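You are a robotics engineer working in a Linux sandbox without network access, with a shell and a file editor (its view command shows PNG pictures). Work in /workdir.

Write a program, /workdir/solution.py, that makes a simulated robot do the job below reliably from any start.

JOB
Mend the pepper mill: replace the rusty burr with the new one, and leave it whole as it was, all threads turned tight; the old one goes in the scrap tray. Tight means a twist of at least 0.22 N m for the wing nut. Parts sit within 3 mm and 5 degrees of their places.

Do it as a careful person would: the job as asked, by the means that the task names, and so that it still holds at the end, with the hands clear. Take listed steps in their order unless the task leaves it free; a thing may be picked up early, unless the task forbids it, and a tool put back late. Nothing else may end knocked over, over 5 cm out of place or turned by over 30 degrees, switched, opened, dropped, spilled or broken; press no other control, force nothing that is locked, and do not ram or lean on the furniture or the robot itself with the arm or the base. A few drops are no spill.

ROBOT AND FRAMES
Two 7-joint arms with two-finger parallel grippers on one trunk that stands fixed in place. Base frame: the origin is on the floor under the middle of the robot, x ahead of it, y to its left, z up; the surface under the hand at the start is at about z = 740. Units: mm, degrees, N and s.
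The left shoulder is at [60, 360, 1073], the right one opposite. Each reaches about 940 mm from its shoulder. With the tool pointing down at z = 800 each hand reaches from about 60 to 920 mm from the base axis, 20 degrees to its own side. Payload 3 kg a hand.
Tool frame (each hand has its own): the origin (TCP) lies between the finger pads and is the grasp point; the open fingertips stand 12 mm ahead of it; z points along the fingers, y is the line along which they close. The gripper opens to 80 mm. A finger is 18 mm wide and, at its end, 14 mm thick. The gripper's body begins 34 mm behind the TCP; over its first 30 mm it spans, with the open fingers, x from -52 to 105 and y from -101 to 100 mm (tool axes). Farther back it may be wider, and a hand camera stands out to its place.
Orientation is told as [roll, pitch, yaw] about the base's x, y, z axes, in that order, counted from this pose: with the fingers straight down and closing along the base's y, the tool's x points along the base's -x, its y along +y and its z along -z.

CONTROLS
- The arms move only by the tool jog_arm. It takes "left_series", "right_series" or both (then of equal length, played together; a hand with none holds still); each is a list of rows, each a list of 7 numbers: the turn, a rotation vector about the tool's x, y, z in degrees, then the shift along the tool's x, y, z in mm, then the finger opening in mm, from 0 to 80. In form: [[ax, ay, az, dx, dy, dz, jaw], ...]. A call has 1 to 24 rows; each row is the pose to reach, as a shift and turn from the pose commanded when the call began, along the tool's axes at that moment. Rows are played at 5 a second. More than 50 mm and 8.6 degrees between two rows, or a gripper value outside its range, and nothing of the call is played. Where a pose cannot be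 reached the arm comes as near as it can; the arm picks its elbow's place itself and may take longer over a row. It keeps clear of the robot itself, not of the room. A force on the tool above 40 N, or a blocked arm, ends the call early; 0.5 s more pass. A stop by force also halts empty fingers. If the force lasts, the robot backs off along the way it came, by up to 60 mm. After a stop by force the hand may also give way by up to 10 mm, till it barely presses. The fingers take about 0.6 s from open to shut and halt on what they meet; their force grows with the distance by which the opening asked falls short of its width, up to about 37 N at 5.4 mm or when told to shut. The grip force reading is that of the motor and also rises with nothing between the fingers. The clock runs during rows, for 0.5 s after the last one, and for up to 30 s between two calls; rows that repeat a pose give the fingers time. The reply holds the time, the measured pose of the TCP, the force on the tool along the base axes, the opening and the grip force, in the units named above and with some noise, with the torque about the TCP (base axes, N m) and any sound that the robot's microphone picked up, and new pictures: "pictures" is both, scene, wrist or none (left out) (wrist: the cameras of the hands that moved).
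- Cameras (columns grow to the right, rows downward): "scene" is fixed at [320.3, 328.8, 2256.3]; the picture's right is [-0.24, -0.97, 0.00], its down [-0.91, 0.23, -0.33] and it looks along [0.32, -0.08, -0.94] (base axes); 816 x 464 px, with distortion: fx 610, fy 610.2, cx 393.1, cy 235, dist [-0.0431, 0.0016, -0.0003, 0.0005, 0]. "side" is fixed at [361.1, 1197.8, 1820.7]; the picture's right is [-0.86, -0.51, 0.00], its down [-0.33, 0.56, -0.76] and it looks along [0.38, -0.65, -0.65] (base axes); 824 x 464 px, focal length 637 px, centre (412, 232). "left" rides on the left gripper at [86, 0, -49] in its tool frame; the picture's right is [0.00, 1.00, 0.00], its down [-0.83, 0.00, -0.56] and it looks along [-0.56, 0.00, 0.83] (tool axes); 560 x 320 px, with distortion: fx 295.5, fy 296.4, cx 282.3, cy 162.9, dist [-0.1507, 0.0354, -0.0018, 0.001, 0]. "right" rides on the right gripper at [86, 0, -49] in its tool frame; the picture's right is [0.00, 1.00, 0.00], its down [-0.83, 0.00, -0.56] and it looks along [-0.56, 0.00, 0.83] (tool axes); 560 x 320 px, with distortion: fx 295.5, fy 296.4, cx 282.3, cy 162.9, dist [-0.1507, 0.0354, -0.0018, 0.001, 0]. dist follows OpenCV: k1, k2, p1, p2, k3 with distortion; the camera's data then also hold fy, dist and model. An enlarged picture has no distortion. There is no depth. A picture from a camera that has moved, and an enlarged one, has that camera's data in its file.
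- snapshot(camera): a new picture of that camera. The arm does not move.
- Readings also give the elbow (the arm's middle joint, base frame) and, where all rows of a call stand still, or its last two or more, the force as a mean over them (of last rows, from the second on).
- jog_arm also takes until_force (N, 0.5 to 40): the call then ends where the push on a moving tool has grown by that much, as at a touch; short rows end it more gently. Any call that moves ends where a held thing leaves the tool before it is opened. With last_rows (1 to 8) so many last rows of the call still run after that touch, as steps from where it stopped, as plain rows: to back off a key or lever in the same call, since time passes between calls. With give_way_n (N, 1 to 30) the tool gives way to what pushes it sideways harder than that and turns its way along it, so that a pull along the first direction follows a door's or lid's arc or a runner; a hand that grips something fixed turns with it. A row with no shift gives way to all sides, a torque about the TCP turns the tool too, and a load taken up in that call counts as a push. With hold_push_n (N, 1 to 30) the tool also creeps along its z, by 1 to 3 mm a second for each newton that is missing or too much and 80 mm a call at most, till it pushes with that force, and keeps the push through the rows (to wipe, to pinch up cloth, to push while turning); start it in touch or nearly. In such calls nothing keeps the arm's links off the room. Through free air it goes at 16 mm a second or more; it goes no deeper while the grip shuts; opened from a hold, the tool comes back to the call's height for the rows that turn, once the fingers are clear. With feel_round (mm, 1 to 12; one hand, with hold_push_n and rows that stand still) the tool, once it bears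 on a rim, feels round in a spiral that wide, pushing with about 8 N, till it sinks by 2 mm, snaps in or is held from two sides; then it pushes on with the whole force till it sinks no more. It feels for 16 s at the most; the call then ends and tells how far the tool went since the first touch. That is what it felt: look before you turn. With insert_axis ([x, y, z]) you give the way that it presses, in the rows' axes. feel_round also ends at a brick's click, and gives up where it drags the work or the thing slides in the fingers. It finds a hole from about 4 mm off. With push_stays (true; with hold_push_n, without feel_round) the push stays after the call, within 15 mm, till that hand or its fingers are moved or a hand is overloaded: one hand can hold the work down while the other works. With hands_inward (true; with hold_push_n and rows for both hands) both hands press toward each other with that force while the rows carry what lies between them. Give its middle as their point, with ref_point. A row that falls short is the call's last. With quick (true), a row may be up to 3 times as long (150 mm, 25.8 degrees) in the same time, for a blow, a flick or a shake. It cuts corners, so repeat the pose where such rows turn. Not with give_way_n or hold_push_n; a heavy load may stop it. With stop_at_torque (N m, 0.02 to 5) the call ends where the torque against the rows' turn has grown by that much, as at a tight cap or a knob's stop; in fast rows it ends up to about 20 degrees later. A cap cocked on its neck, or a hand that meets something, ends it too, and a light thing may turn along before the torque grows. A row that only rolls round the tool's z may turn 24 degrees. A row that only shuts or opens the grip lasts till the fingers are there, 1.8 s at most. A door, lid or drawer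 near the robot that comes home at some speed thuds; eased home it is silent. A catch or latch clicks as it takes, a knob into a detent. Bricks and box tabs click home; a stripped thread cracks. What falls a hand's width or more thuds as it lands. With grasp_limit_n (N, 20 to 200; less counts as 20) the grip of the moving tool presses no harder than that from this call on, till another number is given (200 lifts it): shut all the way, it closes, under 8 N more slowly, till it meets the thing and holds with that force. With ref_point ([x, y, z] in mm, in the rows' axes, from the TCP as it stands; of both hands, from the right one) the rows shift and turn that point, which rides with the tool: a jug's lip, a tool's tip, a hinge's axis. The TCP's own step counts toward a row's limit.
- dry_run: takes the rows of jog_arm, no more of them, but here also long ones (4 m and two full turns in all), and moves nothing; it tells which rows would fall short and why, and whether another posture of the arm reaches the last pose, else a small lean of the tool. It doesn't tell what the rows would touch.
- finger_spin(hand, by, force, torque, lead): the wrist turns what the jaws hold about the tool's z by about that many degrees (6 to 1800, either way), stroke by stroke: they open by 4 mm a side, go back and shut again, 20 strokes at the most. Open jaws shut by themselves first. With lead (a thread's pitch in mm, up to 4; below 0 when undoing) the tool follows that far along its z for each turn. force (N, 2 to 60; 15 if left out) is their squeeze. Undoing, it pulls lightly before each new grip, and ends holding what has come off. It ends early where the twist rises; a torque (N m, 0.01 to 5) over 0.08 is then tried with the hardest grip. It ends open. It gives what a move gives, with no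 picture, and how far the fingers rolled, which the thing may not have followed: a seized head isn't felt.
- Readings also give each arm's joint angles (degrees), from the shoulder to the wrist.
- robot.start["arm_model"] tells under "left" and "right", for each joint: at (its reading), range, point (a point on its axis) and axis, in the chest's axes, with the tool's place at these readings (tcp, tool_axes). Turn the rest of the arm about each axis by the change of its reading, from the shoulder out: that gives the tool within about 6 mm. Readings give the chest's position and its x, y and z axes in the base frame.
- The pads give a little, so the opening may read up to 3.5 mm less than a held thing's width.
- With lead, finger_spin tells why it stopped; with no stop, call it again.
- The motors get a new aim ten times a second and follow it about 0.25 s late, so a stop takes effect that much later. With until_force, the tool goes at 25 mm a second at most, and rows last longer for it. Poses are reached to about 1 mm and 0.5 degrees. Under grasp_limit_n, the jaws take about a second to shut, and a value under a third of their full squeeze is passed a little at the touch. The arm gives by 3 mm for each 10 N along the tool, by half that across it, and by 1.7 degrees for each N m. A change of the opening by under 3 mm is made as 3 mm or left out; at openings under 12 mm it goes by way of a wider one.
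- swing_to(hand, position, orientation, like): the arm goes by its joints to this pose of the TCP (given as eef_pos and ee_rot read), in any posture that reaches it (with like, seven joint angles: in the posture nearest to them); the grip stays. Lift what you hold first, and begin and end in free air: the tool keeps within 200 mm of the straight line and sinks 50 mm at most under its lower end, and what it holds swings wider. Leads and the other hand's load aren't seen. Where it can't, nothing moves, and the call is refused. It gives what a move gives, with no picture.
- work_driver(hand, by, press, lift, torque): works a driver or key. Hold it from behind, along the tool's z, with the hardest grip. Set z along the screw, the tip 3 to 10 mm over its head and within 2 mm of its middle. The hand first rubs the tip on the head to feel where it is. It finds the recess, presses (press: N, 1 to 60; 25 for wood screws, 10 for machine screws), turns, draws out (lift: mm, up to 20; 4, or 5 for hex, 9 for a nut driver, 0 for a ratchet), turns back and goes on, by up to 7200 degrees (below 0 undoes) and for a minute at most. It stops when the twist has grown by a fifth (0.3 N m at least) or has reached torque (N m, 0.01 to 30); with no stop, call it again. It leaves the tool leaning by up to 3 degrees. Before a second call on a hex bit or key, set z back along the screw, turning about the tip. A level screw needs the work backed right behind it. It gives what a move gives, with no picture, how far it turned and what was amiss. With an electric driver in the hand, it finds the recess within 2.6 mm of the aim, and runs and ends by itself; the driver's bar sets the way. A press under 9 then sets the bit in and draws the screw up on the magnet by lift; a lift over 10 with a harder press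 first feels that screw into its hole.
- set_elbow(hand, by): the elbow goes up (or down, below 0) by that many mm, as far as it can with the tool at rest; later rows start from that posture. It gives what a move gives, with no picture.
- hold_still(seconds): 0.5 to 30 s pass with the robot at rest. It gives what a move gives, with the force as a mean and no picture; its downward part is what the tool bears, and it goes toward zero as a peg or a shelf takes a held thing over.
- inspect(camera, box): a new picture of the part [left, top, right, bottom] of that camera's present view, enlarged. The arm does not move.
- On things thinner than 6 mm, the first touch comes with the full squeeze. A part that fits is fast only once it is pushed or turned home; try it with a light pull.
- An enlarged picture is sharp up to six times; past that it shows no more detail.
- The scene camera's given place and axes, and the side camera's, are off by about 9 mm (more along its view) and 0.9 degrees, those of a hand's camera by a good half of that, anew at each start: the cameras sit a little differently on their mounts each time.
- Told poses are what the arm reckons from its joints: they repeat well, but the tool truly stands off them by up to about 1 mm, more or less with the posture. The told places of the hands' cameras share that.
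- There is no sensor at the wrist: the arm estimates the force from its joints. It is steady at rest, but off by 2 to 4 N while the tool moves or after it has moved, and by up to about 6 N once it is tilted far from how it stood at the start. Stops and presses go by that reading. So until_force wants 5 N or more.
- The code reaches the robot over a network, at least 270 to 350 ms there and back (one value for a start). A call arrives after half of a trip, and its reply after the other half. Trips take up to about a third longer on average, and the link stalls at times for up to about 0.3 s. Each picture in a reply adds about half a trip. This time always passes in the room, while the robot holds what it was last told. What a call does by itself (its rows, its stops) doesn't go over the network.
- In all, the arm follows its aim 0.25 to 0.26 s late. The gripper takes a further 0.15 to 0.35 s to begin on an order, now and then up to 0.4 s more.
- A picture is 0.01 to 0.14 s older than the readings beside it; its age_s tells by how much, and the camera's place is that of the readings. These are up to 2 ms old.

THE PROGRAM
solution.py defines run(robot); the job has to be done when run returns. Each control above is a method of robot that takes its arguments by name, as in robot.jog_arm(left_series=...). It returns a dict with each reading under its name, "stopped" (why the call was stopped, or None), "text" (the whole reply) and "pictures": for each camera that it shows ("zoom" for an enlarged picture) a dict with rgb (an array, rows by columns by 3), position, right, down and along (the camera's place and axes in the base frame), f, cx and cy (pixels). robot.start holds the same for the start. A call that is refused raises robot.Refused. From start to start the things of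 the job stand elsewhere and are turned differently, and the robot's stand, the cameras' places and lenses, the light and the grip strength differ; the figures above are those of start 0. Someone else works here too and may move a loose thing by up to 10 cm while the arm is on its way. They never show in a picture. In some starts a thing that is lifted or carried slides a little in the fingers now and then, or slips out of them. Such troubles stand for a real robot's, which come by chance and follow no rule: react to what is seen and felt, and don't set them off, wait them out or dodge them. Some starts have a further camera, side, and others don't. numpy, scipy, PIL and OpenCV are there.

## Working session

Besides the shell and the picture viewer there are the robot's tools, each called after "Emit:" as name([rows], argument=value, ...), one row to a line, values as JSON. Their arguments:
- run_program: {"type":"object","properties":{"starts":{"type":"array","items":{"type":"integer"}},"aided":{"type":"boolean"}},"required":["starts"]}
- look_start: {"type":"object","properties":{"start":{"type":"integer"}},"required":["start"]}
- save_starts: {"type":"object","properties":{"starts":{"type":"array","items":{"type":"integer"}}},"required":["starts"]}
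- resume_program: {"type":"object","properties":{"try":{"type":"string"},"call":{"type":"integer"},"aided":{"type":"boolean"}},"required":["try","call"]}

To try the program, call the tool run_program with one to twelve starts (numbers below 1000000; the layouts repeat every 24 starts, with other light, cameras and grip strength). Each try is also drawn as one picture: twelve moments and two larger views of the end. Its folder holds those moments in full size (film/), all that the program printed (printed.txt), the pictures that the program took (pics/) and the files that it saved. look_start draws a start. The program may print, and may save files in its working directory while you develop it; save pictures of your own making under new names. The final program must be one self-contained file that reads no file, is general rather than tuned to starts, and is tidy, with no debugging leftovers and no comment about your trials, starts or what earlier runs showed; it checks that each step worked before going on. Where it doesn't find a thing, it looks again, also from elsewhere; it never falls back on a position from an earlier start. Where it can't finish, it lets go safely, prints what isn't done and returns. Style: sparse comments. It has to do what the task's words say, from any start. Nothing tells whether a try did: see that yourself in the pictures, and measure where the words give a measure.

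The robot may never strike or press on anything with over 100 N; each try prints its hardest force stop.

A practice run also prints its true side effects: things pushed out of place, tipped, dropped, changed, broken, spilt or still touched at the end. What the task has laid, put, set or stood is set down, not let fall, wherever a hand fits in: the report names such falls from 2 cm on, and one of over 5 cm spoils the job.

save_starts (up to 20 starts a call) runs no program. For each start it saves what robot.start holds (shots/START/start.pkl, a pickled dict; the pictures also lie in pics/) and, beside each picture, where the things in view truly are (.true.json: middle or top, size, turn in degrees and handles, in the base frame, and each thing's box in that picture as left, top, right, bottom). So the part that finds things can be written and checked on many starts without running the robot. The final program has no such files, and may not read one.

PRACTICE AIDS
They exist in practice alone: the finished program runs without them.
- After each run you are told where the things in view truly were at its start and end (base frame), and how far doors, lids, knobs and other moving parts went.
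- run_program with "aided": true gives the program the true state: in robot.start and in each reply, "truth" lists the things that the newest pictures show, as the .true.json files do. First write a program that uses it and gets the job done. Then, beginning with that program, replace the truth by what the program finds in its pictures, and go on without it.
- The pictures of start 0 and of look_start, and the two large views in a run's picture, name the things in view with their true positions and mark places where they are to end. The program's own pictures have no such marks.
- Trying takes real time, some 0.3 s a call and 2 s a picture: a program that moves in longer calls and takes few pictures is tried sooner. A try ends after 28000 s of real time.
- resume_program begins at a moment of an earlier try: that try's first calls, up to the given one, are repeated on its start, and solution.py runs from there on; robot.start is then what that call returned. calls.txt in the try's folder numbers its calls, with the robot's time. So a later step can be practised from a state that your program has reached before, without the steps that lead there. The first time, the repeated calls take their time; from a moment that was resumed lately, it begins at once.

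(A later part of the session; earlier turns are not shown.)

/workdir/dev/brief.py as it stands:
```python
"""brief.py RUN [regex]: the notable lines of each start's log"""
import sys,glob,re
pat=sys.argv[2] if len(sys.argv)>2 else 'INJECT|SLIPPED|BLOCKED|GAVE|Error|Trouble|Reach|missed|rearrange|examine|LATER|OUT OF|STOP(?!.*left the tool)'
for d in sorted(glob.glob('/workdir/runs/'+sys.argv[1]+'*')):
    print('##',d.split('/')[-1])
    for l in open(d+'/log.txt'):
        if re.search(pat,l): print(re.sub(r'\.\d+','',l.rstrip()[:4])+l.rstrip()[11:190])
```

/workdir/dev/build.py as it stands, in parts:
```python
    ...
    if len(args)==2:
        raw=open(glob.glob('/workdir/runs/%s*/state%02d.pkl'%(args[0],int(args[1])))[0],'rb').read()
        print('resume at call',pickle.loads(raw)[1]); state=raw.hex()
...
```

Emit:
run_program(starts=[0,2,3,4,5,10,11,12,17,8], aided=true)

```text
start 0: the program ran to its end; ended at 1790 s after 741 calls; force stops 1, the hardest at 48 N; side effects: none; picture: runs/037_start0/film.png
truly, at the start (base frame, mm): burr middle [716.0, -80.0, 813.0], turned -107.0 degrees; green hopper middle [800.0, 120.0, 840.0], turned -90.0 degrees; red bridge middle [800.0, 120.0, 883.0], turned -90.0 degrees; crank middle [833.0, 101.0, 927.0], turned -30.0 degrees; wing nut middle [800.0, 180.0, 892.0], turned -90.0 degrees; wing nut middle [800.0, 60.0, 892.0], turned -90.0 degrees; rusty burr middle [800.0, 120.0, 861.0], turned -90.0 degrees; scrap tray top [820.0, -195.0, 744.0], turned -90.0 degrees; spindle block middle [716.0, -80.0, 750.0], turned -107.0 degrees; scrap tray middle [820.0, -195.0, 754.0], turned -90.0 degrees
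truly, at the end (base frame, mm): burr middle [800.0, 120.0, 861.0], turned -89.0 degrees; green hopper middle [800.0, 119.0, 840.0], turned 138.0 degrees; red bridge middle [801.0, 119.0, 883.0], turned -90.0 degrees; crank middle [834.0, 101.0, 927.0], turned -29.0 degrees; wing nut middle [800.0, 180.0, 893.0], turned 137.0 degrees; wing nut middle [800.0, 60.0, 892.0], turned -159.0 degrees; rusty burr middle [820.0, -196.0, 757.0], turned 89.0 degrees; scrap tray top [820.0, -195.0, 744.0], turned -90.0 degrees
The mill is mended.

start 2: the program ran to its end; ended at 934 s after 376 calls; force stops 0; side effects: none; picture: runs/037_start2/film.png
truly, at the start (base frame, mm): burr middle [637.0, -27.0, 813.0], turned -95.0 degrees; green hopper middle [800.0, 120.0, 840.0], turned -90.0 degrees; red bridge middle [800.0, 120.0, 883.0], turned -90.0 degrees; crank middle [833.0, 101.0, 927.0], turned -30.0 degrees; wing nut middle [800.0, 180.0, 892.0], turned -90.0 degrees; wing nut middle [800.0, 60.0, 892.0], turned -90.0 degrees; rusty burr middle [800.0, 120.0, 861.0], turned -90.0 degrees; scrap tray top [820.0, -195.0, 744.0], turned -90.0 degrees; spindle block middle [637.0, -27.0, 750.0], turned -95.0 degrees
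truly, at the end (base frame, mm): burr middle [800.0, 119.0, 861.0], turned -81.0 degrees; green hopper middle [780.0, 304.0, 772.0], turned -78.0 degrees; red bridge middle [630.0, 249.0, 751.0], turned -91.0 degrees; crank middle [700.0, 570.0, 757.0], turned 28.0 degrees; wing nut middle [640.0, 470.0, 750.0], turned 18.0 degrees; wing nut middle [835.0, 95.0, 816.0], turned 39.0 degrees; rusty burr middle [821.0, -194.0, 757.0], turned 91.0 degrees; scrap tray top [821.0, -195.0, 744.0], turned -90.0 degrees
Stopped: the wing nut lies where no hand can take it. Not done: clear the base; lay the rusty burr in the tray; put in the new burr; put on the hopper; put on the bridge; screw on the first wing nut; screw on the second wing nut; tighten both wing nuts fully; put on the crank.

start 3: the program ran to its end; ended at 1690 s after 630 calls; force stops 0; side effects: none; picture: runs/037_start3/film.png
truly, at the start (base frame, mm): burr middle [681.0, -22.0, 813.0], turned -75.0 degrees; green hopper middle [800.0, 120.0, 840.0], turned -90.0 degrees; red bridge middle [800.0, 120.0, 883.0], turned -90.0 degrees; crank middle [833.0, 101.0, 927.0], turned -30.0 degrees; wing nut middle [800.0, 180.0, 892.0], turned -90.0 degrees; wing nut middle [800.0, 60.0, 892.0], turned -90.0 degrees; rusty burr middle [800.0, 120.0, 861.0], turned -90.0 degrees; scrap tray top [820.0, -195.0, 744.0], turned -90.0 degrees
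truly, at the end (base frame, mm): burr middle [803.0, 120.0, 824.0], turned -54.0 degrees; green hopper middle [781.0, 305.0, 772.0], turned -77.0 degrees; red bridge middle [631.0, 250.0, 751.0], turned -91.0 degrees; crank middle [701.0, 570.0, 757.0], turned 28.0 degrees; wing nut middle [641.0, 471.0, 750.0], turned -2.0 degrees; wing nut middle [641.0, 390.0, 750.0], turned 9.0 degrees; rusty burr middle [820.0, -202.0, 757.0], turned 89.0 degrees; scrap tray top [820.0, -195.0, 744.0], turned -90.0 degrees
Stopped: the new burr is not to be found. Not done: put in the new burr; put on the hopper; put on the bridge; screw on the first wing nut; screw on the second wing nut; tighten both wing nuts fully; put on the crank.

start 4: the program ran to its end; ended at 1310 s after 517 calls; force stops 0; side effects: none; picture: runs/037_start4/film.png
truly, at the start (base frame, mm): burr middle [662.0, -29.0, 813.0], turned -118.0 degrees; green hopper middle [800.0, 120.0, 840.0], turned -90.0 degrees; red bridge middle [800.0, 120.0, 883.0], turned -90.0 degrees; crank middle [833.0, 101.0, 927.0], turned -30.0 degrees; wing nut middle [800.0, 180.0, 892.0], turned -90.0 degrees; wing nut middle [800.0, 60.0, 892.0], turned -90.0 degrees; rusty burr middle [800.0, 120.0, 861.0], turned -90.0 degrees; scrap tray top [820.0, -195.0, 744.0], turned -90.0 degrees; spindle block middle [662.0, -29.0, 750.0], turned -118.0 degrees; scrap tray middle [820.0, -195.0, 754.0], turned -90.0 degrees
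truly, at the end (base frame, mm): burr middle [800.0, 120.0, 861.0], turned -105.0 degrees; green hopper middle [801.0, 119.0, 840.0], turned -93.0 degrees; red bridge middle [801.0, 119.0, 883.0], turned -90.0 degrees; crank middle [967.0, 122.0, 757.0], turned -159.0 degrees; wing nut middle [800.0, 180.0, 893.0], turned 87.0 degrees; wing nut middle [800.0, 60.0, 892.0], turned 45.0 degrees; rusty burr middle [818.0, -187.0, 756.0], turned 90.0 degrees; scrap tray top [820.0, -195.0, 744.0], turned -90.0 degrees
Stopped: the crank lies where no hand can take it. Not done: put on the crank.

start 5: the program ran to its end; ended at 792 s after 307 calls; force stops 0; side effects: none; picture: runs/037_start5/film.png
truly, at the start (base frame, mm): burr middle [751.0, -54.0, 813.0], turned -115.0 degrees; green hopper middle [800.0, 120.0, 840.0], turned -90.0 degrees; red bridge middle [800.0, 120.0, 883.0], turned -90.0 degrees; crank middle [833.0, 101.0, 927.0], turned -30.0 degrees; wing nut middle [800.0, 180.0, 892.0], turned -90.0 degrees; wing nut middle [800.0, 60.0, 892.0], turned -90.0 degrees; rusty burr middle [800.0, 120.0, 861.0], turned -90.0 degrees; scrap tray top [820.0, -195.0, 744.0], turned -90.0 degrees; spindle block middle [751.0, -54.0, 750.0], turned -115.0 degrees
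truly, at the end (base frame, mm): burr middle [800.0, 120.0, 861.0], turned -105.0 degrees; green hopper middle [706.0, 267.0, 772.0], turned 48.0 degrees; red bridge middle [630.0, 249.0, 751.0], turned -91.0 degrees; crank middle [700.0, 570.0, 757.0], turned 28.0 degrees; wing nut middle [703.0, 597.0, 750.0], turned 87.0 degrees; wing nut middle [633.0, 394.0, 750.0], turned 16.0 degrees; rusty burr middle [819.0, -200.0, 757.0], turned 92.0 degrees; scrap tray top [820.0, -195.0, 744.0], turned -90.0 degrees
Stopped: there is no room for the hopper. Not done: put on the hopper; put on the bridge; screw on the first wing nut; screw on the second wing nut; tighten both wing nuts fully; put on the crank.

start 10: the program ran to its end; ended at 2099 s after 876 calls; force stops 0; side effects: none; picture: runs/037_start10/film.png
truly, at the start (base frame, mm): burr middle [643.0, -37.0, 813.0], turned -74.0 degrees; green hopper middle [800.0, 120.0, 840.0], turned -90.0 degrees; red bridge middle [800.0, 120.0, 883.0], turned -90.0 degrees; crank middle [833.0, 101.0, 927.0], turned -30.0 degrees; wing nut middle [800.0, 180.0, 892.0], turned -90.0 degrees; wing nut middle [800.0, 60.0, 892.0], turned -90.0 degrees; rusty burr middle [800.0, 120.0, 861.0], turned -90.0 degrees; scrap tray top [820.0, -195.0, 744.0], turned -90.0 degrees
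truly, at the end (base frame, mm): burr middle [800.0, 120.0, 861.0], turned -31.0 degrees; green hopper middle [801.0, 119.0, 840.0], turned -79.0 degrees; red bridge middle [801.0, 119.0, 883.0], turned -90.0 degrees; crank middle [834.0, 100.0, 927.0], turned -30.0 degrees; wing nut middle [800.0, 180.0, 893.0], turned 131.0 degrees; wing nut middle [800.0, 60.0, 892.0], turned -6.0 degrees; rusty burr middle [819.0, -195.0, 757.0], turned 91.0 degrees; scrap tray top [820.0, -195.0, 744.0], turned -90.0 degrees
The mill is mended.

start 11: the program ran to its end; ended at 1192 s after 495 calls; force stops 1, the hardest at 40 N; side effects: none; picture: runs/037_start11/film.png
truly, at the start (base frame, mm): burr middle [788.0, -58.0, 813.0], turned -112.0 degrees; green hopper middle [800.0, 120.0, 840.0], turned -90.0 degrees; red bridge middle [800.0, 120.0, 883.0], turned -90.0 degrees; crank middle [833.0, 101.0, 927.0], turned -30.0 degrees; wing nut middle [800.0, 180.0, 892.0], turned -90.0 degrees; wing nut middle [800.0, 60.0, 892.0], turned -90.0 degrees; rusty burr middle [800.0, 120.0, 861.0], turned -90.0 degrees; scrap tray top [820.0, -195.0, 744.0], turned -90.0 degrees; scrap tray middle [820.0, -195.0, 754.0], turned -90.0 degrees
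truly, at the end (base frame, mm): burr middle [800.0, 120.0, 861.0], turned -148.0 degrees; green hopper middle [800.0, 120.0, 840.0], turned -92.0 degrees; red bridge middle [801.0, 119.0, 883.0], turned -90.0 degrees; crank middle [834.0, 102.0, 927.0], turned -28.0 degrees; wing nut middle [800.0, 180.0, 893.0], turned 136.0 degrees; wing nut middle [800.0, 60.0, 892.0], turned -169.0 degrees; rusty burr middle [820.0, -198.0, 757.0], turned 92.0 degrees; scrap tray top [820.0, -195.0, 744.0], turned -90.0 degrees
The mill is mended.

start 12: the program ran to its end; ended at 1501 s after 615 calls; force stops 0; side effects: none; picture: runs/037_start12/film.png
truly, at the start (base frame, mm): burr middle [788.0, -50.0, 813.0], turned -59.0 degrees; green hopper middle [800.0, 120.0, 840.0], turned -90.0 degrees; red bridge middle [800.0, 120.0, 883.0], turned -90.0 degrees; crank middle [833.0, 101.0, 927.0], turned -30.0 degrees; wing nut middle [800.0, 180.0, 892.0], turned -90.0 degrees; wing nut middle [800.0, 60.0, 892.0], turned -90.0 degrees; rusty burr middle [800.0, 120.0, 861.0], turned -90.0 degrees; scrap tray top [820.0, -195.0, 744.0], turned -90.0 degrees
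truly, at the end (base frame, mm): burr middle [800.0, 120.0, 861.0], turned -150.0 degrees; green hopper middle [800.0, 120.0, 840.0], turned 153.0 degrees; red bridge middle [801.0, 119.0, 883.0], turned -90.0 degrees; crank middle [834.0, 100.0, 927.0], turned -30.0 degrees; wing nut middle [800.0, 180.0, 893.0], turned 125.0 degrees; wing nut middle [800.0, 60.0, 892.0], turned 149.0 degrees; rusty burr middle [819.0, -196.0, 757.0], turned 91.0 degrees; scrap tray top [820.0, -195.0, 744.0], turned -90.0 degrees
The mill is mended.

start 17: the program ran to its end; ended at 1160 s after 448 calls; force stops 0; side effects: none; picture: runs/037_start17/film.png
truly, at the start (base frame, mm): burr middle [666.0, 15.0, 813.0], turned -66.0 degrees; green hopper middle [800.0, 120.0, 840.0], turned -90.0 degrees; red bridge middle [800.0, 120.0, 883.0], turned -90.0 degrees; crank middle [833.0, 101.0, 927.0], turned -30.0 degrees; wing nut middle [800.0, 180.0, 892.0], turned -90.0 degrees; wing nut middle [800.0, 60.0, 892.0], turned -90.0 degrees; rusty burr middle [800.0, 120.0, 861.0], turned -90.0 degrees; scrap tray top [820.0, -195.0, 744.0], turned -90.0 degrees; spindle block middle [666.0, 15.0, 750.0], turned -66.0 degrees
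truly, at the end (base frame, mm): burr middle [666.0, 15.0, 813.0], turned -66.0 degrees; green hopper middle [780.0, 305.0, 772.0], turned -76.0 degrees; red bridge middle [629.0, 249.0, 751.0], turned -91.0 degrees; crank middle [1052.0, 279.0, 752.0], turned 163.0 degrees; wing nut middle [641.0, 470.0, 750.0], turned 20.0 degrees; wing nut middle [690.0, 39.0, 770.0], turned 78.0 degrees; rusty burr middle [800.0, 120.0, 861.0], turned -90.0 degrees; scrap tray top [820.0, -195.0, 744.0], turned -90.0 degrees
Stopped: the crank is not to be found. Not done: clear the base; lay the rusty burr in the tray; put in the new burr; put on the hopper; put on the bridge; screw on the first wing nut; screw on the second wing nut; tighten both wing nuts fully; put on the crank.

start 8: the program ran to its end; ended at 751 s after 291 calls; force stops 0; side effects: none; picture: runs/037_start8/film.png
truly, at the start (base frame, mm): burr middle [700.0, -9.0, 813.0], turned -122.0 degrees; green hopper middle [800.0, 120.0, 840.0], turned -90.0 degrees; red bridge middle [800.0, 120.0, 883.0], turned -90.0 degrees; crank middle [833.0, 101.0, 927.0], turned -30.0 degrees; wing nut middle [800.0, 180.0, 892.0], turned -90.0 degrees; wing nut middle [800.0, 60.0, 892.0], turned -90.0 degrees; rusty burr middle [800.0, 120.0, 861.0], turned -90.0 degrees; scrap tray top [820.0, -195.0, 744.0], turned -90.0 degrees; spindle block middle [700.0, -9.0, 750.0], turned -122.0 degrees; scrap tray middle [820.0, -195.0, 754.0], turned -90.0 degrees
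truly, at the end (base frame, mm): burr middle [801.0, 119.0, 861.0], turned -111.0 degrees; green hopper middle [773.0, 360.0, 777.0], turned -26.0 degrees; red bridge middle [609.0, 228.0, 751.0], turned -93.0 degrees; crank middle [610.0, 423.0, 754.0], turned -12.0 degrees; wing nut middle [640.0, 509.0, 750.0], turned 2.0 degrees; wing nut middle [600.0, 350.0, 750.0], turned -13.0 degrees; rusty burr middle [819.0, -188.0, 757.0], turned 91.0 degrees; scrap tray top [820.0, -195.0, 744.0], turned -90.0 degrees
Stopped: there is no room for the hopper. Not done: put on the hopper; put on the bridge; screw on the first wing nut; screw on the second wing nut; tighten both wing nuts fully; put on the crank.
```

```bash
cd /workdir && python dev/brief.py 037 'POURED|UNWIND|STOP stopped.*force' | grep -v -E "^ +[a-zA-Z<]" | sed -E 's/ \[ *[-0-9. ]+\] ([0-9.]+) ([0-9.]+)$/ t\1 z\2/' | cut -c1-150
```

```text
## 037_start0
 133 STOP stopped in row 1 (left hand): the force on the tool passed its limit at 48 N (the readings are from after the stop); the commanded pose is n
 208 UNWIND T[679.6 360.1 1082.9 | 0.4 0.1 -0.3] [-46.9  18.7  52.9 100.7 -16.3  68.8  10.4]
## 037_start10
## 037_start11
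 131 STOP stopped in row 16 (left hand): the force on the tool passed its limit at 40 N (the readings are from after the stop); the commanded pose is 
## 037_start12
## 037_start17
 282 UNWIND T[621.1 756.6 1001.1 | -0.2 1.6 104.3] [-163.6  -69.1   92.4   84.5   70.1   90.8   36.7]
 288 UNWIND T[622.4 754.4 1029.1 | -0.6 1.2 100.6] [-163.4  -66.1   92.1   83.3   67.2   91.5   34.2]
 328 UNWIND T[614.2 755.5 1023.7 | 0.1 2.3 91.9] [-163.9  -69.3   89.4   83.4   70.3   95.1   24. ]
 334 UNWIND T[614.4 755.5 1036.9 | -0.2 2.0 91.5] [-163.8  -64.1   92.8   83.3   65.    92.1   24.9]
 340 UNWIND T[613.2 756.4 1044.8 | -0.3 2.0 89.0] [-164.   -67.    89.1   82.5   68.3   95.5   21.7]
 384 UNWIND T[623.9 755.1 1006.8 | 0.0 1.5 105.0] [-163.7  -72.4   88.8   83.4   73.6   94.3   37.3]
 390 UNWIND T[625.0 752.8 1038.1 | -0.4 1.2 100.5] [-163.9  -68.6   88.9   81.6   70.    94.9   34.1]
 424 UNWIND T[616.0 753.7 1023.2 | 0.0 2.4 92.0] [-163.7  -66.    92.6   83.7   66.9   92.4   25. ]
 430 UNWIND T[615.9 753.0 1037.2 | -0.1 2.4 91.5] [-163.9  -66.9   90.1   82.6   68.1   94.9   24.5]
 436 UNWIND T[614.5 754.1 1044.4 | -0.5 2.2 88.6] [-163.9  -63.5   92.5   82.8   64.7   92.8   22.4]
## 037_start2
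## 037_start3
 463 UNWIND T[722.0 679.9 999.2 | 0.1 0.1 86.8] [-163.8  -76.3   89.    68.6   77.5   96.    33.6]
 469 UNWIND T[721.1 678.3 1017.9 | -0.4 -0.1 85.7] [-163.6  -71.5   92.7   68.6   72.1   94.1   33.3]
 475 UNWIND T[719.8 676.9 1036.5 | -0.4 -0.1 81.0] [-163.9  -69.9   92.3   67.5   70.8   95.3   29.1]
 605 UNWIND T[718.3 667.1 1023.9 | -0.2 2.9 79.5] [-163.9  -72.9   89.4   67.7   75.9   99.4   27.1]
 611 UNWIND T[719.0 664.3 1036.2 | -0.5 2.5 78.6] [-163.5  -72.5   88.4   67.4   75.9  100.    26.5]
 617 UNWIND T[716.6 666.1 1040.4 | -0.5 2.6 75.1] [-163.7  -69.5   91.7   67.4   71.8   98.4   23.3]
## 037_start4
## 037_start5
## 037_start8
```

```bash
cd /workdir && cat > dev/brief.py <<'E'
"""brief.py RUN [starts...] : notable log lines, compact"""
import sys,glob,re
for d in sorted(glob.glob('/workdir/runs/%s*'%sys.argv[1])):
    if len(sys.argv)>2 and d.split('start')[-1] not in sys.argv[2:]: continue
    print('##',d.split('/')[-1]); last=None; rep=0
    for l in open(d+'/log.txt'):
        m=re.match(r' *(\d+) +[\d.]+ (INJECT|SLIPPED|examine|rearrange|missed|BLOCKED|LEFT|OUT OF|GAVE|POURED|UNWIND|STOP.*force on|STOP.*block)(.*)',l)
        if not m: continue
        t=m[2]+m[3]
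        if m[2]=='examine':
            g=re.match(r'examine ([a-z ]+) T?\[(\S+) (\S+) (\S+) .*?\] (\S+) (\S+) \[.*\] (\S+) (\S+)',t)
            t='ex %s (%.0f,%.0f,%.0f) c%s s%s t%.0f z%.0f'%(g[1],*map(float,g.groups()[1:4]),g[5],g[6],float(g[7]),float(g[8]))
            if float(g[5])<0.25 and float(g[6])<0.5: rep+=1; continue
        t=re.sub(r'(\d)\.\d+(?=[ \]])',r'\1',t) if m[2]!='examine' else t
        if rep: print('     (%d empty looks)'%rep); rep=0
        print(m[1],t[:135])
    if rep: print('     (%d empty looks)'%rep)
E
python dev/brief.py 037 | grep -v UNWIND
```

```text
## 037_start0
130 INJECT wing nut [769 117 905 | -0 -0 77]
132 SLIPPED wing nut [769 118 905 | -0 -0 78]
133 STOP stopped in row 1 (left hand): the force on the tool passed its limit at 48 N (the readings are from after the stop); the commanded
141 ex wing nut (780,117,838) c0.69 s0.00 t48 z831
141 LEFT FOR LATER wing nut 
172 SLIPPED hopper [800 118 876 | 0 -0 -90]
180 ex hopper (798,120,809) c0.89 s0.92 t0 z809
205 ex wing nut (769,304,769) c0.31 s0.00 t80 z753
220 SLIPPED hopper [750 409 852 | 0 -0 -21]
229 ex hopper (752,402,767) c0.95 s0.99 t70 z740
240 ex wing nut (690,326,749) c0.62 s0.79 t95 z740
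240 rearrange wing nut T[689 325 749 | 84 17 128] left T[678 316 756 | 0 -32 30] 35 52
270 ex wing nut (563,388,741) c0.79 s0.96 t0 z741
332 rearrange hopper [752 401 767 | -39 64 15] left T[818 430 804 | -17 23 45] 4 -45.00
345 SLIPPED hopper [745 422 956 | -15 42 -14]
354 ex hopper (764,537,804) c0.89 s0.98 t180 z740
354 rearrange hopper T[764 537 804 | -0 0 78] left T[763 533 792 | -0 -52 78] 56 60
367 STOP stopped in row 1 (left hand): the arm was blocked (hand on something outside); the commanded pose is now the measured one
367 BLOCKED hopper the left hand was stopped on its way: stopped in row 1 (left hand): the arm was blocked (hand on something outside); the
381 rearrange hopper [611 51 769 | -46 70 33] left T[662 108 798 | -16 29 69] 4 -45.00
385 rearrange hopper [614 52 765 | -33 66 42] left T[668 103 800 | -14 24 67] 4 -45.00
398 SLIPPED hopper [614 53 980 | -33 66 42]
407 ex hopper (594,34,741) c0.88 s1.00 t0 z741
418 SLIPPED hopper [734 91 944 | 0 -0 -92]
427 ex hopper (648,74,767) c0.94 s0.98 t70 z740
427 rearrange hopper [648 73 767 | -17 69 164] left T[583 112 797 | -6 24 178] 4 -45.00
439 SLIPPED hopper [781 302 781 | 0 -0 -89]
448 ex hopper (706,292,741) c0.89 s0.99 t0 z741
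482 SLIPPED bridge [629 249 765 | -0 -0 -91]
491 ex bridge (636,249,741) c0.84 s0.98 t1 z741
600 ex wing nut (628,413,741) c0.77 s0.98 t0 z741
## 037_start10
151 INJECT bridge [790 139 945 | 0 0 -89]
153 SLIPPED bridge [790 139 945 | 0 0 -89]
     (1 empty looks)
168 ex bridge (620,116,753) c0.80 s0.99 t89 z741
259 rearrange bridge [620 115 752 | 89 -0 138] left T[637 135 758 | -0 -16 -131] 23 60
288 ex bridge (609,252,741) c0.84 s0.99 t1 z741
415 INJECT wing nut [844 185 905 | 0 0 20]
417 SLIPPED wing nut [844 185 905 | 0 0 20]
424 ex wing nut (842,187,811) c0.47 s0.70 t16 z809
424 rearrange wing nut [842 187 811 | -2 15 -7] left T[846 197 825 | 0 24 90] 35 20
434 ex wing nut (843,187,811) c0.47 s0.71 t12 z809
434 rearrange wing nut [842 186 811 | 4 -11 174] left T[846 197 825 | -0 28 90] 36 24
444 ex wing nut (844,186,809) c0.48 s0.72 t5 z808
444 OUT OF REACH the wing nut lies where no hand can take it
537 ex wing nut (844,187,810) c0.67 s0.64 t6 z809
539 rearrange wing nut [843 186 809 | 2 -6 176] left T[845 187 824 | -0 -4 30] 18 -8
568 ex wing nut (639,470,740) c0.76 s0.97 t1 z740
603 SLIPPED hopper [799 119 885 | -0 0 -89]
610 ex hopper (799,121,810) c0.92 s0.93 t0 z809
643 SLIPPED bridge [630 250 765 | 0 0 -90]
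652 ex bridge (629,250,741) c0.83 s0.99 t3 z740
## 037_start11
131 STOP stopped in row 16 (left hand): the force on the tool passed its limit at 40 N (the readings are from after the stop); the commande
131 BLOCKED wing nut the left hand was stopped on its way: stopped in row 16 (left hand): the force on the tool passed its limit at 40 N (t
283 ex wing nut (717,436,740) c0.75 s0.97 t0 z740
## 037_start12
208 INJECT new burr [740 -21 901 | -0 0 -43]
210 SLIPPED new burr [740 -20 900 | -0 0 -43]
219 ex new burr (724,6,763) c0.50 s0.72 t98 z740
219 rearrange new burr T[724 6 763 | -81 -28 -144] left T[661 82 756 | 1 -32 -51] 11 -28
246 ex new burr (514,94,760) c0.62 s0.86 t96 z740
282 INJECT hopper [799 150 946 | 0 -0 -76]
284 SLIPPED hopper [799 150 946 | 0 -0 -76]
291 ex hopper (691,93,852) c0.57 s0.16 t152 z774
299 ex hopper (712,94,766) c0.91 s0.91 t70 z740
299 rearrange hopper [711 94 767 | 1 70 -115] left T[644 56 791 | 0 25 -116] 4 -45.00
308 missed hopper 2 T[643 54 791 | 1 25 -115] T[643 55 790 | 0 25 -115]
318 ex hopper (712,94,766) c0.91 s0.93 t70 z739
318 rearrange hopper [711 94 767 | -44 61 -165] left T[649 59 806 | -21 22 -132] 4 -45.00
330 missed hopper 2 T[649 58 806 | -21 22 -132] T[649 59 806 | -21 23 -132]
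341 ex hopper (711,93,766) c0.91 s0.94 t70 z739
341 rearrange hopper [711 92 767 | 43 62 -76] left T[638 57 778 | 19 23 -107] 4 -45.00
369 ex hopper (780,305,741) c0.88 s0.99 t0 z741
## 037_start17
39 INJECT crank [800 139 945 | -0 -0 -29]
41 SLIPPED crank [800 139 945 | -0 -0 -29]
     (1 empty looks)
57 ex crank (1091,284,754) c0.38 s0.90 t86 z742
65 ex crank (712,51,824) c0.31 s0.09 t96 z740
     (3 empty looks)
108 LEFT FOR LATER crank 
187 INJECT wing nut [689 39 900 | 0 0 78]
189 SLIPPED wing nut [689 39 900 | 0 0 78]
198 ex wing nut (755,121,764) c0.47 s0.74 t52 z756
222 LEFT FOR LATER wing nut 
     (1 empty looks)
273 ex crank (1091,282,753) c0.33 s0.86 t87 z741
291 ex crank (604,899,841) c0.36 s0.04 t52 z777
301 ex crank (709,63,819) c0.30 s0.00 t82 z741
     (2 empty looks)
343 ex crank (581,913,770) c0.38 s0.06 t109 z755
     (1 empty looks)
367 ex crank (1091,283,753) c0.33 s0.89 t87 z741
375 ex crank (708,62,818) c0.29 s0.00 t79 z740
393 ex crank (616,831,789) c0.37 s0.04 t20 z785
     (2 empty looks)
439 ex crank (574,941,845) c0.37 s0.08 t64 z773
446 OUT OF REACH the crank is not to be found
446 GAVE UP Traceback (most recent call last):
## 037_start2
277 INJECT wing nut [826 113 905 | -0 -0 8]
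279 SLIPPED wing nut [825 113 904 | -0 -0 8]
     (1 empty looks)
305 ex wing nut (747,117,783) c0.41 s0.74 t169 z761
     (1 empty looks)
328 OUT OF REACH the wing nut is not to be found
372 ex wing nut (841,86,817) c0.71 s0.58 t96 z808
374 OUT OF REACH the wing nut lies where no hand can take it
374 GAVE UP Traceback (most recent call last):
## 037_start3
211 INJECT new burr [770 100 900 | 0 -0 -19]
213 SLIPPED new burr [770 100 900 | 0 -0 -19]
220 ex new burr (747,85,832) c0.31 s0.30 t97 z810
228 ex new burr (747,85,833) c0.34 s0.33 t97 z811
     (5 empty looks)
275 ex new burr (764,143,898) c0.25 s0.27 t131 z804
     (3 empty looks)
304 ex new burr (747,85,833) c0.36 s0.38 t97 z811
310 ex new burr (747,85,832) c0.33 s0.37 t96 z812
     (3 empty looks)
342 OUT OF REACH the new burr is not to be found
349 ex new burr (747,85,833) c0.32 s0.29 t98 z810
357 ex new burr (746,85,834) c0.32 s0.36 t98 z810
     (4 empty looks)
398 ex new burr (766,145,900) c0.26 s0.24 t136 z799
     (3 empty looks)
428 ex new burr (747,85,832) c0.36 s0.38 t97 z811
434 ex new burr (747,85,831) c0.33 s0.30 t97 z810
     (3 empty looks)
     (1 empty looks)
486 OUT OF REACH the new burr is not to be found
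493 ex new burr (747,84,834) c0.32 s0.29 t98 z810
501 ex new burr (747,85,833) c0.33 s0.31 t97 z810
     (5 empty looks)
548 ex new burr (753,103,851) c0.25 s0.24 t106 z809
     (3 empty looks)
577 ex new burr (747,85,833) c0.36 s0.44 t97 z811
     (3 empty looks)
     (1 empty looks)
628 OUT OF REACH the new burr is not to be found
628 GAVE UP Traceback (most recent call last):
## 037_start4
128 INJECT wing nut [754 69 899 | -0 0 77]
130 SLIPPED wing nut [754 70 899 | -0 0 77]
     (1 empty looks)
145 ex wing nut (755,71,808) c0.57 s0.61 t1 z808
145 rearrange wing nut [754 71 807 | -1 0 73] left T[750 70 828 | 0 -20 10] 33 -16
174 ex wing nut (640,390,740) c0.73 s0.94 t0 z740
261 ex rusty burr (885,-181,765) c0.68 s0.83 t97 z743
505 INJECT crank [808 100 947 | 0 -0 28]
507 SLIPPED crank [808 100 947 | 0 -0 28]
515 ex crank (1002,137,740) c0.59 s0.86 t0 z740
515 OUT OF REACH the crank lies where no hand can take it
515 GAVE UP Traceback (most recent call last):
## 037_start5
84 INJECT wing nut [701 589 800 | -0 -60 86]
86 SLIPPED wing nut [701 589 799 | 0 -60 86]
96 ex wing nut (703,596,740) c0.80 s0.96 t0 z740
134 SLIPPED wing nut [639 390 932 | 0 -0 13]
144 ex wing nut (632,394,740) c0.78 s0.96 t0 z740
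173 SLIPPED hopper [799 121 856 | -0 0 -89]
181 ex hopper (799,119,809) c0.84 s0.91 t1 z809
191 INJECT hopper [799 200 944 | -0 -0 -85]
193 SLIPPED hopper [799 200 944 | -0 -0 -85]
202 ex hopper (744,265,803) c0.88 s0.98 t180 z739
247 rearrange hopper T[744 265 804 | -0 -0 79] left T[745 269 792 | 0 -52 -110] 56 60
258 SLIPPED hopper T[744 265 931 | 0 -0 78]
267 ex hopper (755,270,804) c0.89 s0.99 t180 z739
267 rearrange hopper T[755 270 804 | -0 0 -162] left T[755 270 792 | 0 -52 -72] 56 60
282 STOP stopped in row 1 (left hand): the arm was blocked (hand on something outside); the commanded pose is now the measured one
282 BLOCKED hopper the left hand was stopped on its way: stopped in row 1 (left hand): the arm was blocked (hand on something outside); the
291 GAVE UP Traceback (most recent call last):
## 037_start8
43 SLIPPED crank [683 496 944 | 0 -0 21]
53 ex crank (576,447,752) c0.81 s0.94 t73 z740
209 ex rusty burr (885,-183,766) c0.71 s0.92 t97 z744
244 SLIPPED hopper [779 303 947 | 0 -0 -76]
253 ex hopper (603,280,812) c0.86 s0.96 t165 z739
253 rearrange hopper T[602 279 814 | 3 -14 -95] left T[603 272 808 | -1 -56 95] 56 60
266 STOP stopped in row 1 (left hand): the arm was blocked (hand on something outside); the commanded pose is now the measured one
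266 BLOCKED hopper the left hand was stopped on its way: stopped in row 1 (left hand): the arm was blocked (hand on something outside); the
275 GAVE UP Traceback (most recent call last):
```

```bash
cd /workdir && ls && wc -l dev/src/*
```

```text
dev
pics
runs
shots
show.py
solution.py
start0
   81 dev/src/00_head.py
  130 dev/src/10_shapes.py
  342 dev/src/20_vision.py
  196 dev/src/30_arm.py
  864 dev/src/40_job.py
 1613 total
```

```bash
cd /workdir && cat dev/src/00_head* dev/src/10_shapes*
```

```text
"""Replace the rusty burr of a pepper mill with the new one and put the mill together again."""
from contextlib import suppress
from itertools import chain, cycle, product

import cv2
import numpy as np
from scipy.spatial import ConvexHull
from scipy.spatial.transform import Rotation
from scipy.special import expit

DOWN = np.diag([-1.0, 1.0, -1.0])
UP = np.array([0.0, 0.0, 1.0])
TABLE = 740.0
ALOFT = TABLE + 250


class Trouble(Exception):
    """A step did not work."""


# ---------------------------------------------------------------- frames

def frame(at=(0, 0, 0), yaw=0.0, pitch=0.0, roll=0.0):
    pose = np.eye(4)
    pose[:3, :3] = Rotation.from_euler("xyz", [roll, pitch, yaw], degrees=True).as_matrix()
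    pose[:3, 3] = at
    return pose


def tool_at(at, yaw, pitch=0.0, roll=0.0):
    pose = frame(at, yaw, pitch, roll)
    pose[:3, :3] = pose[:3, :3] @ DOWN
    return pose


def nudge(step):
    """The pose of a shift (mm) and a rotation vector (degrees)."""
    pose = np.eye(4)
    pose[:3, :3] = Rotation.from_rotvec(step[3:], degrees=True).as_matrix()
    pose[:3, 3] = step[:3]
    return pose


def inverse(pose):
    back = np.eye(4)
    back[:3, :3] = pose[:3, :3].T
    back[:3, 3] = -pose[:3, :3].T @ pose[:3, 3]
    return back


def apply(pose, points):
    return np.asarray(points, float) @ pose[:3, :3].T + pose[:3, 3]


def raised(pose, by):
    return frame((0, 0, by)) @ pose


def yaw_of(pose):
    return np.degrees(np.arctan2(pose[1, 0], pose[0, 0]))


def tilt_of(pose):
    return np.degrees(np.arccos(np.clip(pose[2, 2], -1, 1)))


def heading(vector):
    return np.degrees(np.arctan2(vector[1], vector[0]))


def unit(angle):
    return np.array([np.cos(np.radians(angle)), np.sin(np.radians(angle)), 0.0])


def nearest(angle, to, period=360.0):
    return to + (angle - to + period / 2) % period - period / 2


def apart(a, b):
    return float(np.hypot(a[0] - b[0], a[1] - b[1]))


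# ---------------------------------------------------------------- shapes

class Solid:
    """A convex piece of a part, in the part's frame."""

    def __init__(self, colour, points):
        hull = ConvexHull(points)
        self.colour, self.volume = colour, hull.volume
        self.points = hull.points[hull.vertices]
        self.planes = np.unique(hull.equations.round(5), axis=0)

    def met_at(self, eye, ends):
        """Where the rays from the eye enter the solid (1 at their ends), or infinity."""
        rate = (ends - eye) @ self.planes[:, :3].T
        with np.errstate(divide="ignore", invalid="ignore"):
            t = -(self.planes[:, :3] @ eye + self.planes[:, 3]) / rate
        enter = np.where(rate < 0, t, -np.inf).max(axis=1)
        leave = np.where(rate >= 0, t, np.inf).min(axis=1)
        return np.where((enter < leave) & (leave > 0), enter, np.inf)


def turned(colour, profile, x=0.0, sides=36):
    a = (np.arange(sides) + 0.5) * 2 * np.pi / sides
    return Solid(colour, [(x + r * c, r * s, z) for z, r in profile for c, s in zip(np.cos(a), np.sin(a))])


def slab(colour, xs, ys, zs):
    return Solid(colour, [(x, y, z) for x in xs for y in ys for z in zs])


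def plate(colour, outline, half):
    return Solid(colour, [(x, y, z) for x, z in outline for y in (-half, half)])


def burr_solids(colour):
    return [turned(colour, [(0, 2), (2.7, 4), (15, 4)]), turned(colour, [(15, 19), (17, 19), (41, 9.8)]),
            turned(colour, [(40, 6), (118, 6)]), turned(colour, [(118, 5.4), (136, 5.4)], sides=12)]


def fingers(gap):
    return [Solid(None, [(x, side * (gap / 2 + y), z) for z, half, back in ((12, 8, 14), (5, 9.5, 16), (-34, 10, 28))
                         for x in (-half, half) for y in (0.3, back)]) for side in (-1, 1)]


WING = [(6, 1), (15.8, 7.2), (18.4, 17.2), (16.2, 20.6), (11.1, 20.6), (7.1, 12)]
NUT = [turned("brass", [(0, 9), (11.1, 7.8)]), plate("brass", WING, 1.7), plate("brass", [(-x, z) for x, z in WING], 1.7)]
CRANK = [turned("black", [(0, 11.5), (13.8, 11.5)]), slab("black", (0, 81.5), (-6.8, 6.8), (0, 5)),
         turned("rust", [(10, 8), (15.6, 12.5), (29.6, 12.5), (32.6, 10.7)], x=74),
         turned("black", [(5, 6.5), (10, 6.5)], x=74, sides=12)]
BRIDGE = [slab("red", (-74, 74), (-11.8, 11.8), (0, 9.9)), turned("red", [(9.9, 11.9), (22, 11.9)])]
HOPPER = [turned("green", [(0, 28), (30.3, 28)]), turned("green", [(30.3, 28), (50.2, 46), (63.8, 46)], sides=48)]
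BLOCK = [slab("wood", (-32, 32), (-32, 32), (0, 20))]
TRAY = [Solid("grey", [(sx * (77 + r * np.cos(a)), sy * (47.5 + r * np.sin(a)), z) for z, r in ((0, 11), (27.6, 12.5))
                       for sx in (-1, 1) for sy in (-1, 1) for a in np.linspace(0, np.pi / 2, 5)])]
TRAY_WALLS = [slab("grey", (-88, 88), (-58, 58), (0, 4)),
              *[slab("grey", (side * 86, side * 90), (-60, 60), (0, 28)) for side in (-1, 1)],
              *[slab("grey", (-90, 90), (side * 56, side * 60), (0, 28)) for side in (-1, 1)]]
BASE = [slab("rust", (-98, 98), (-70, 70), (0, 11)), slab("rust", (-80, 80), (-58, 58), (11, 52)),
        slab("black", (-80, 80), (-60, 60), (52, 68)), turned("black", [(68, 33.8), (74, 33.8)]),
        *[turned(colour, profile, x=x, sides=12) for x in (-60, 60)
          for colour, profile in (("black", [(68, 6), (132, 6)]), ("steel", [(132, 4), (156, 4)]))]]


def moved(solids, pose):
    return [Solid(solid.colour, apply(pose, solid.points)) for solid in solids]


def corners_of(solids):
    return np.concatenate([solid.points for solid in solids])


def middle_of(solids):
    return (corners_of(solids).min(axis=0) + corners_of(solids).max(axis=0)) / 2


def lowest(solids, pose):
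    return apply(pose, corners_of(solids))[:, 2].min()


def length_of(solids):
    return np.ptp(corners_of(solids), axis=0).max()


TOP = moved(BRIDGE, frame(132 * UP)) + moved(HOPPER, frame(68 * UP))
STOCK = BLOCK + moved(burr_solids(None), frame(5 * UP))


def lattice(xs, ys, zs, step=9.0):
    axes = [np.linspace(a, b, int(np.ceil((b - a) / step)) + 1) for a, b in (xs, ys, zs)]
    return np.stack(np.meshgrid(*axes), axis=-1).reshape(-1, 3)


def filling(solids):
    corners = corners_of(solids)
    points = lattice(*zip(corners.min(axis=0), corners.max(axis=0)), 2.0)
    return points[np.any([(points @ solid.planes[:, :3].T + solid.planes[:, 3]).max(axis=1) < 0.5 for solid in solids], axis=0)]


HAND = np.concatenate([lattice((-20, 20), (-101, 101), (-100, -34)), lattice((-52, -20), (-25, 25), (-100, -45)),
                       lattice((20, 70), (-10, 10), (-90, -60)), lattice((68, 103), (-22, 22), (-90, -53)),
                       lattice((-45, 45), (-45, 45), (-210, -100), 12.0)])


def finger_points(gap):
    finger = np.concatenate([lattice((-9, 9), (0, 14), (0, 12), 5.0), lattice((-9, 9), (0, 22), (-34, 0), 7.0)])
    finger = finger + (0, gap / 2, 0)
    return np.concatenate([finger, finger * (1, -1, 1)])


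def hand_points(gap):
    return np.concatenate([finger_points(gap), HAND])


def sag(tool, gap):
    """The height over the table that the tool's origin needs at its attitude."""
    return max(-(finger_points(gap) @ tool[2, :3]).min(), 3 - (HAND @ tool[2, :3]).min())


def clearance(points, obstacles):
    """The least distance from the points to the obstacles, counted up to 30 mm."""
    least = 30.0
    for solids, pose in obstacles:
        local = apply(inverse(pose), points)
        for solid in solids:
            near = local[np.all((local > solid.points.min(axis=0) - 30) & (local < solid.points.max(axis=0) + 30), axis=1)]
            if len(near):
                least = min(least, (near @ solid.planes[:, :3].T + solid.planes[:, 3]).max(axis=1).min())
    return least
```

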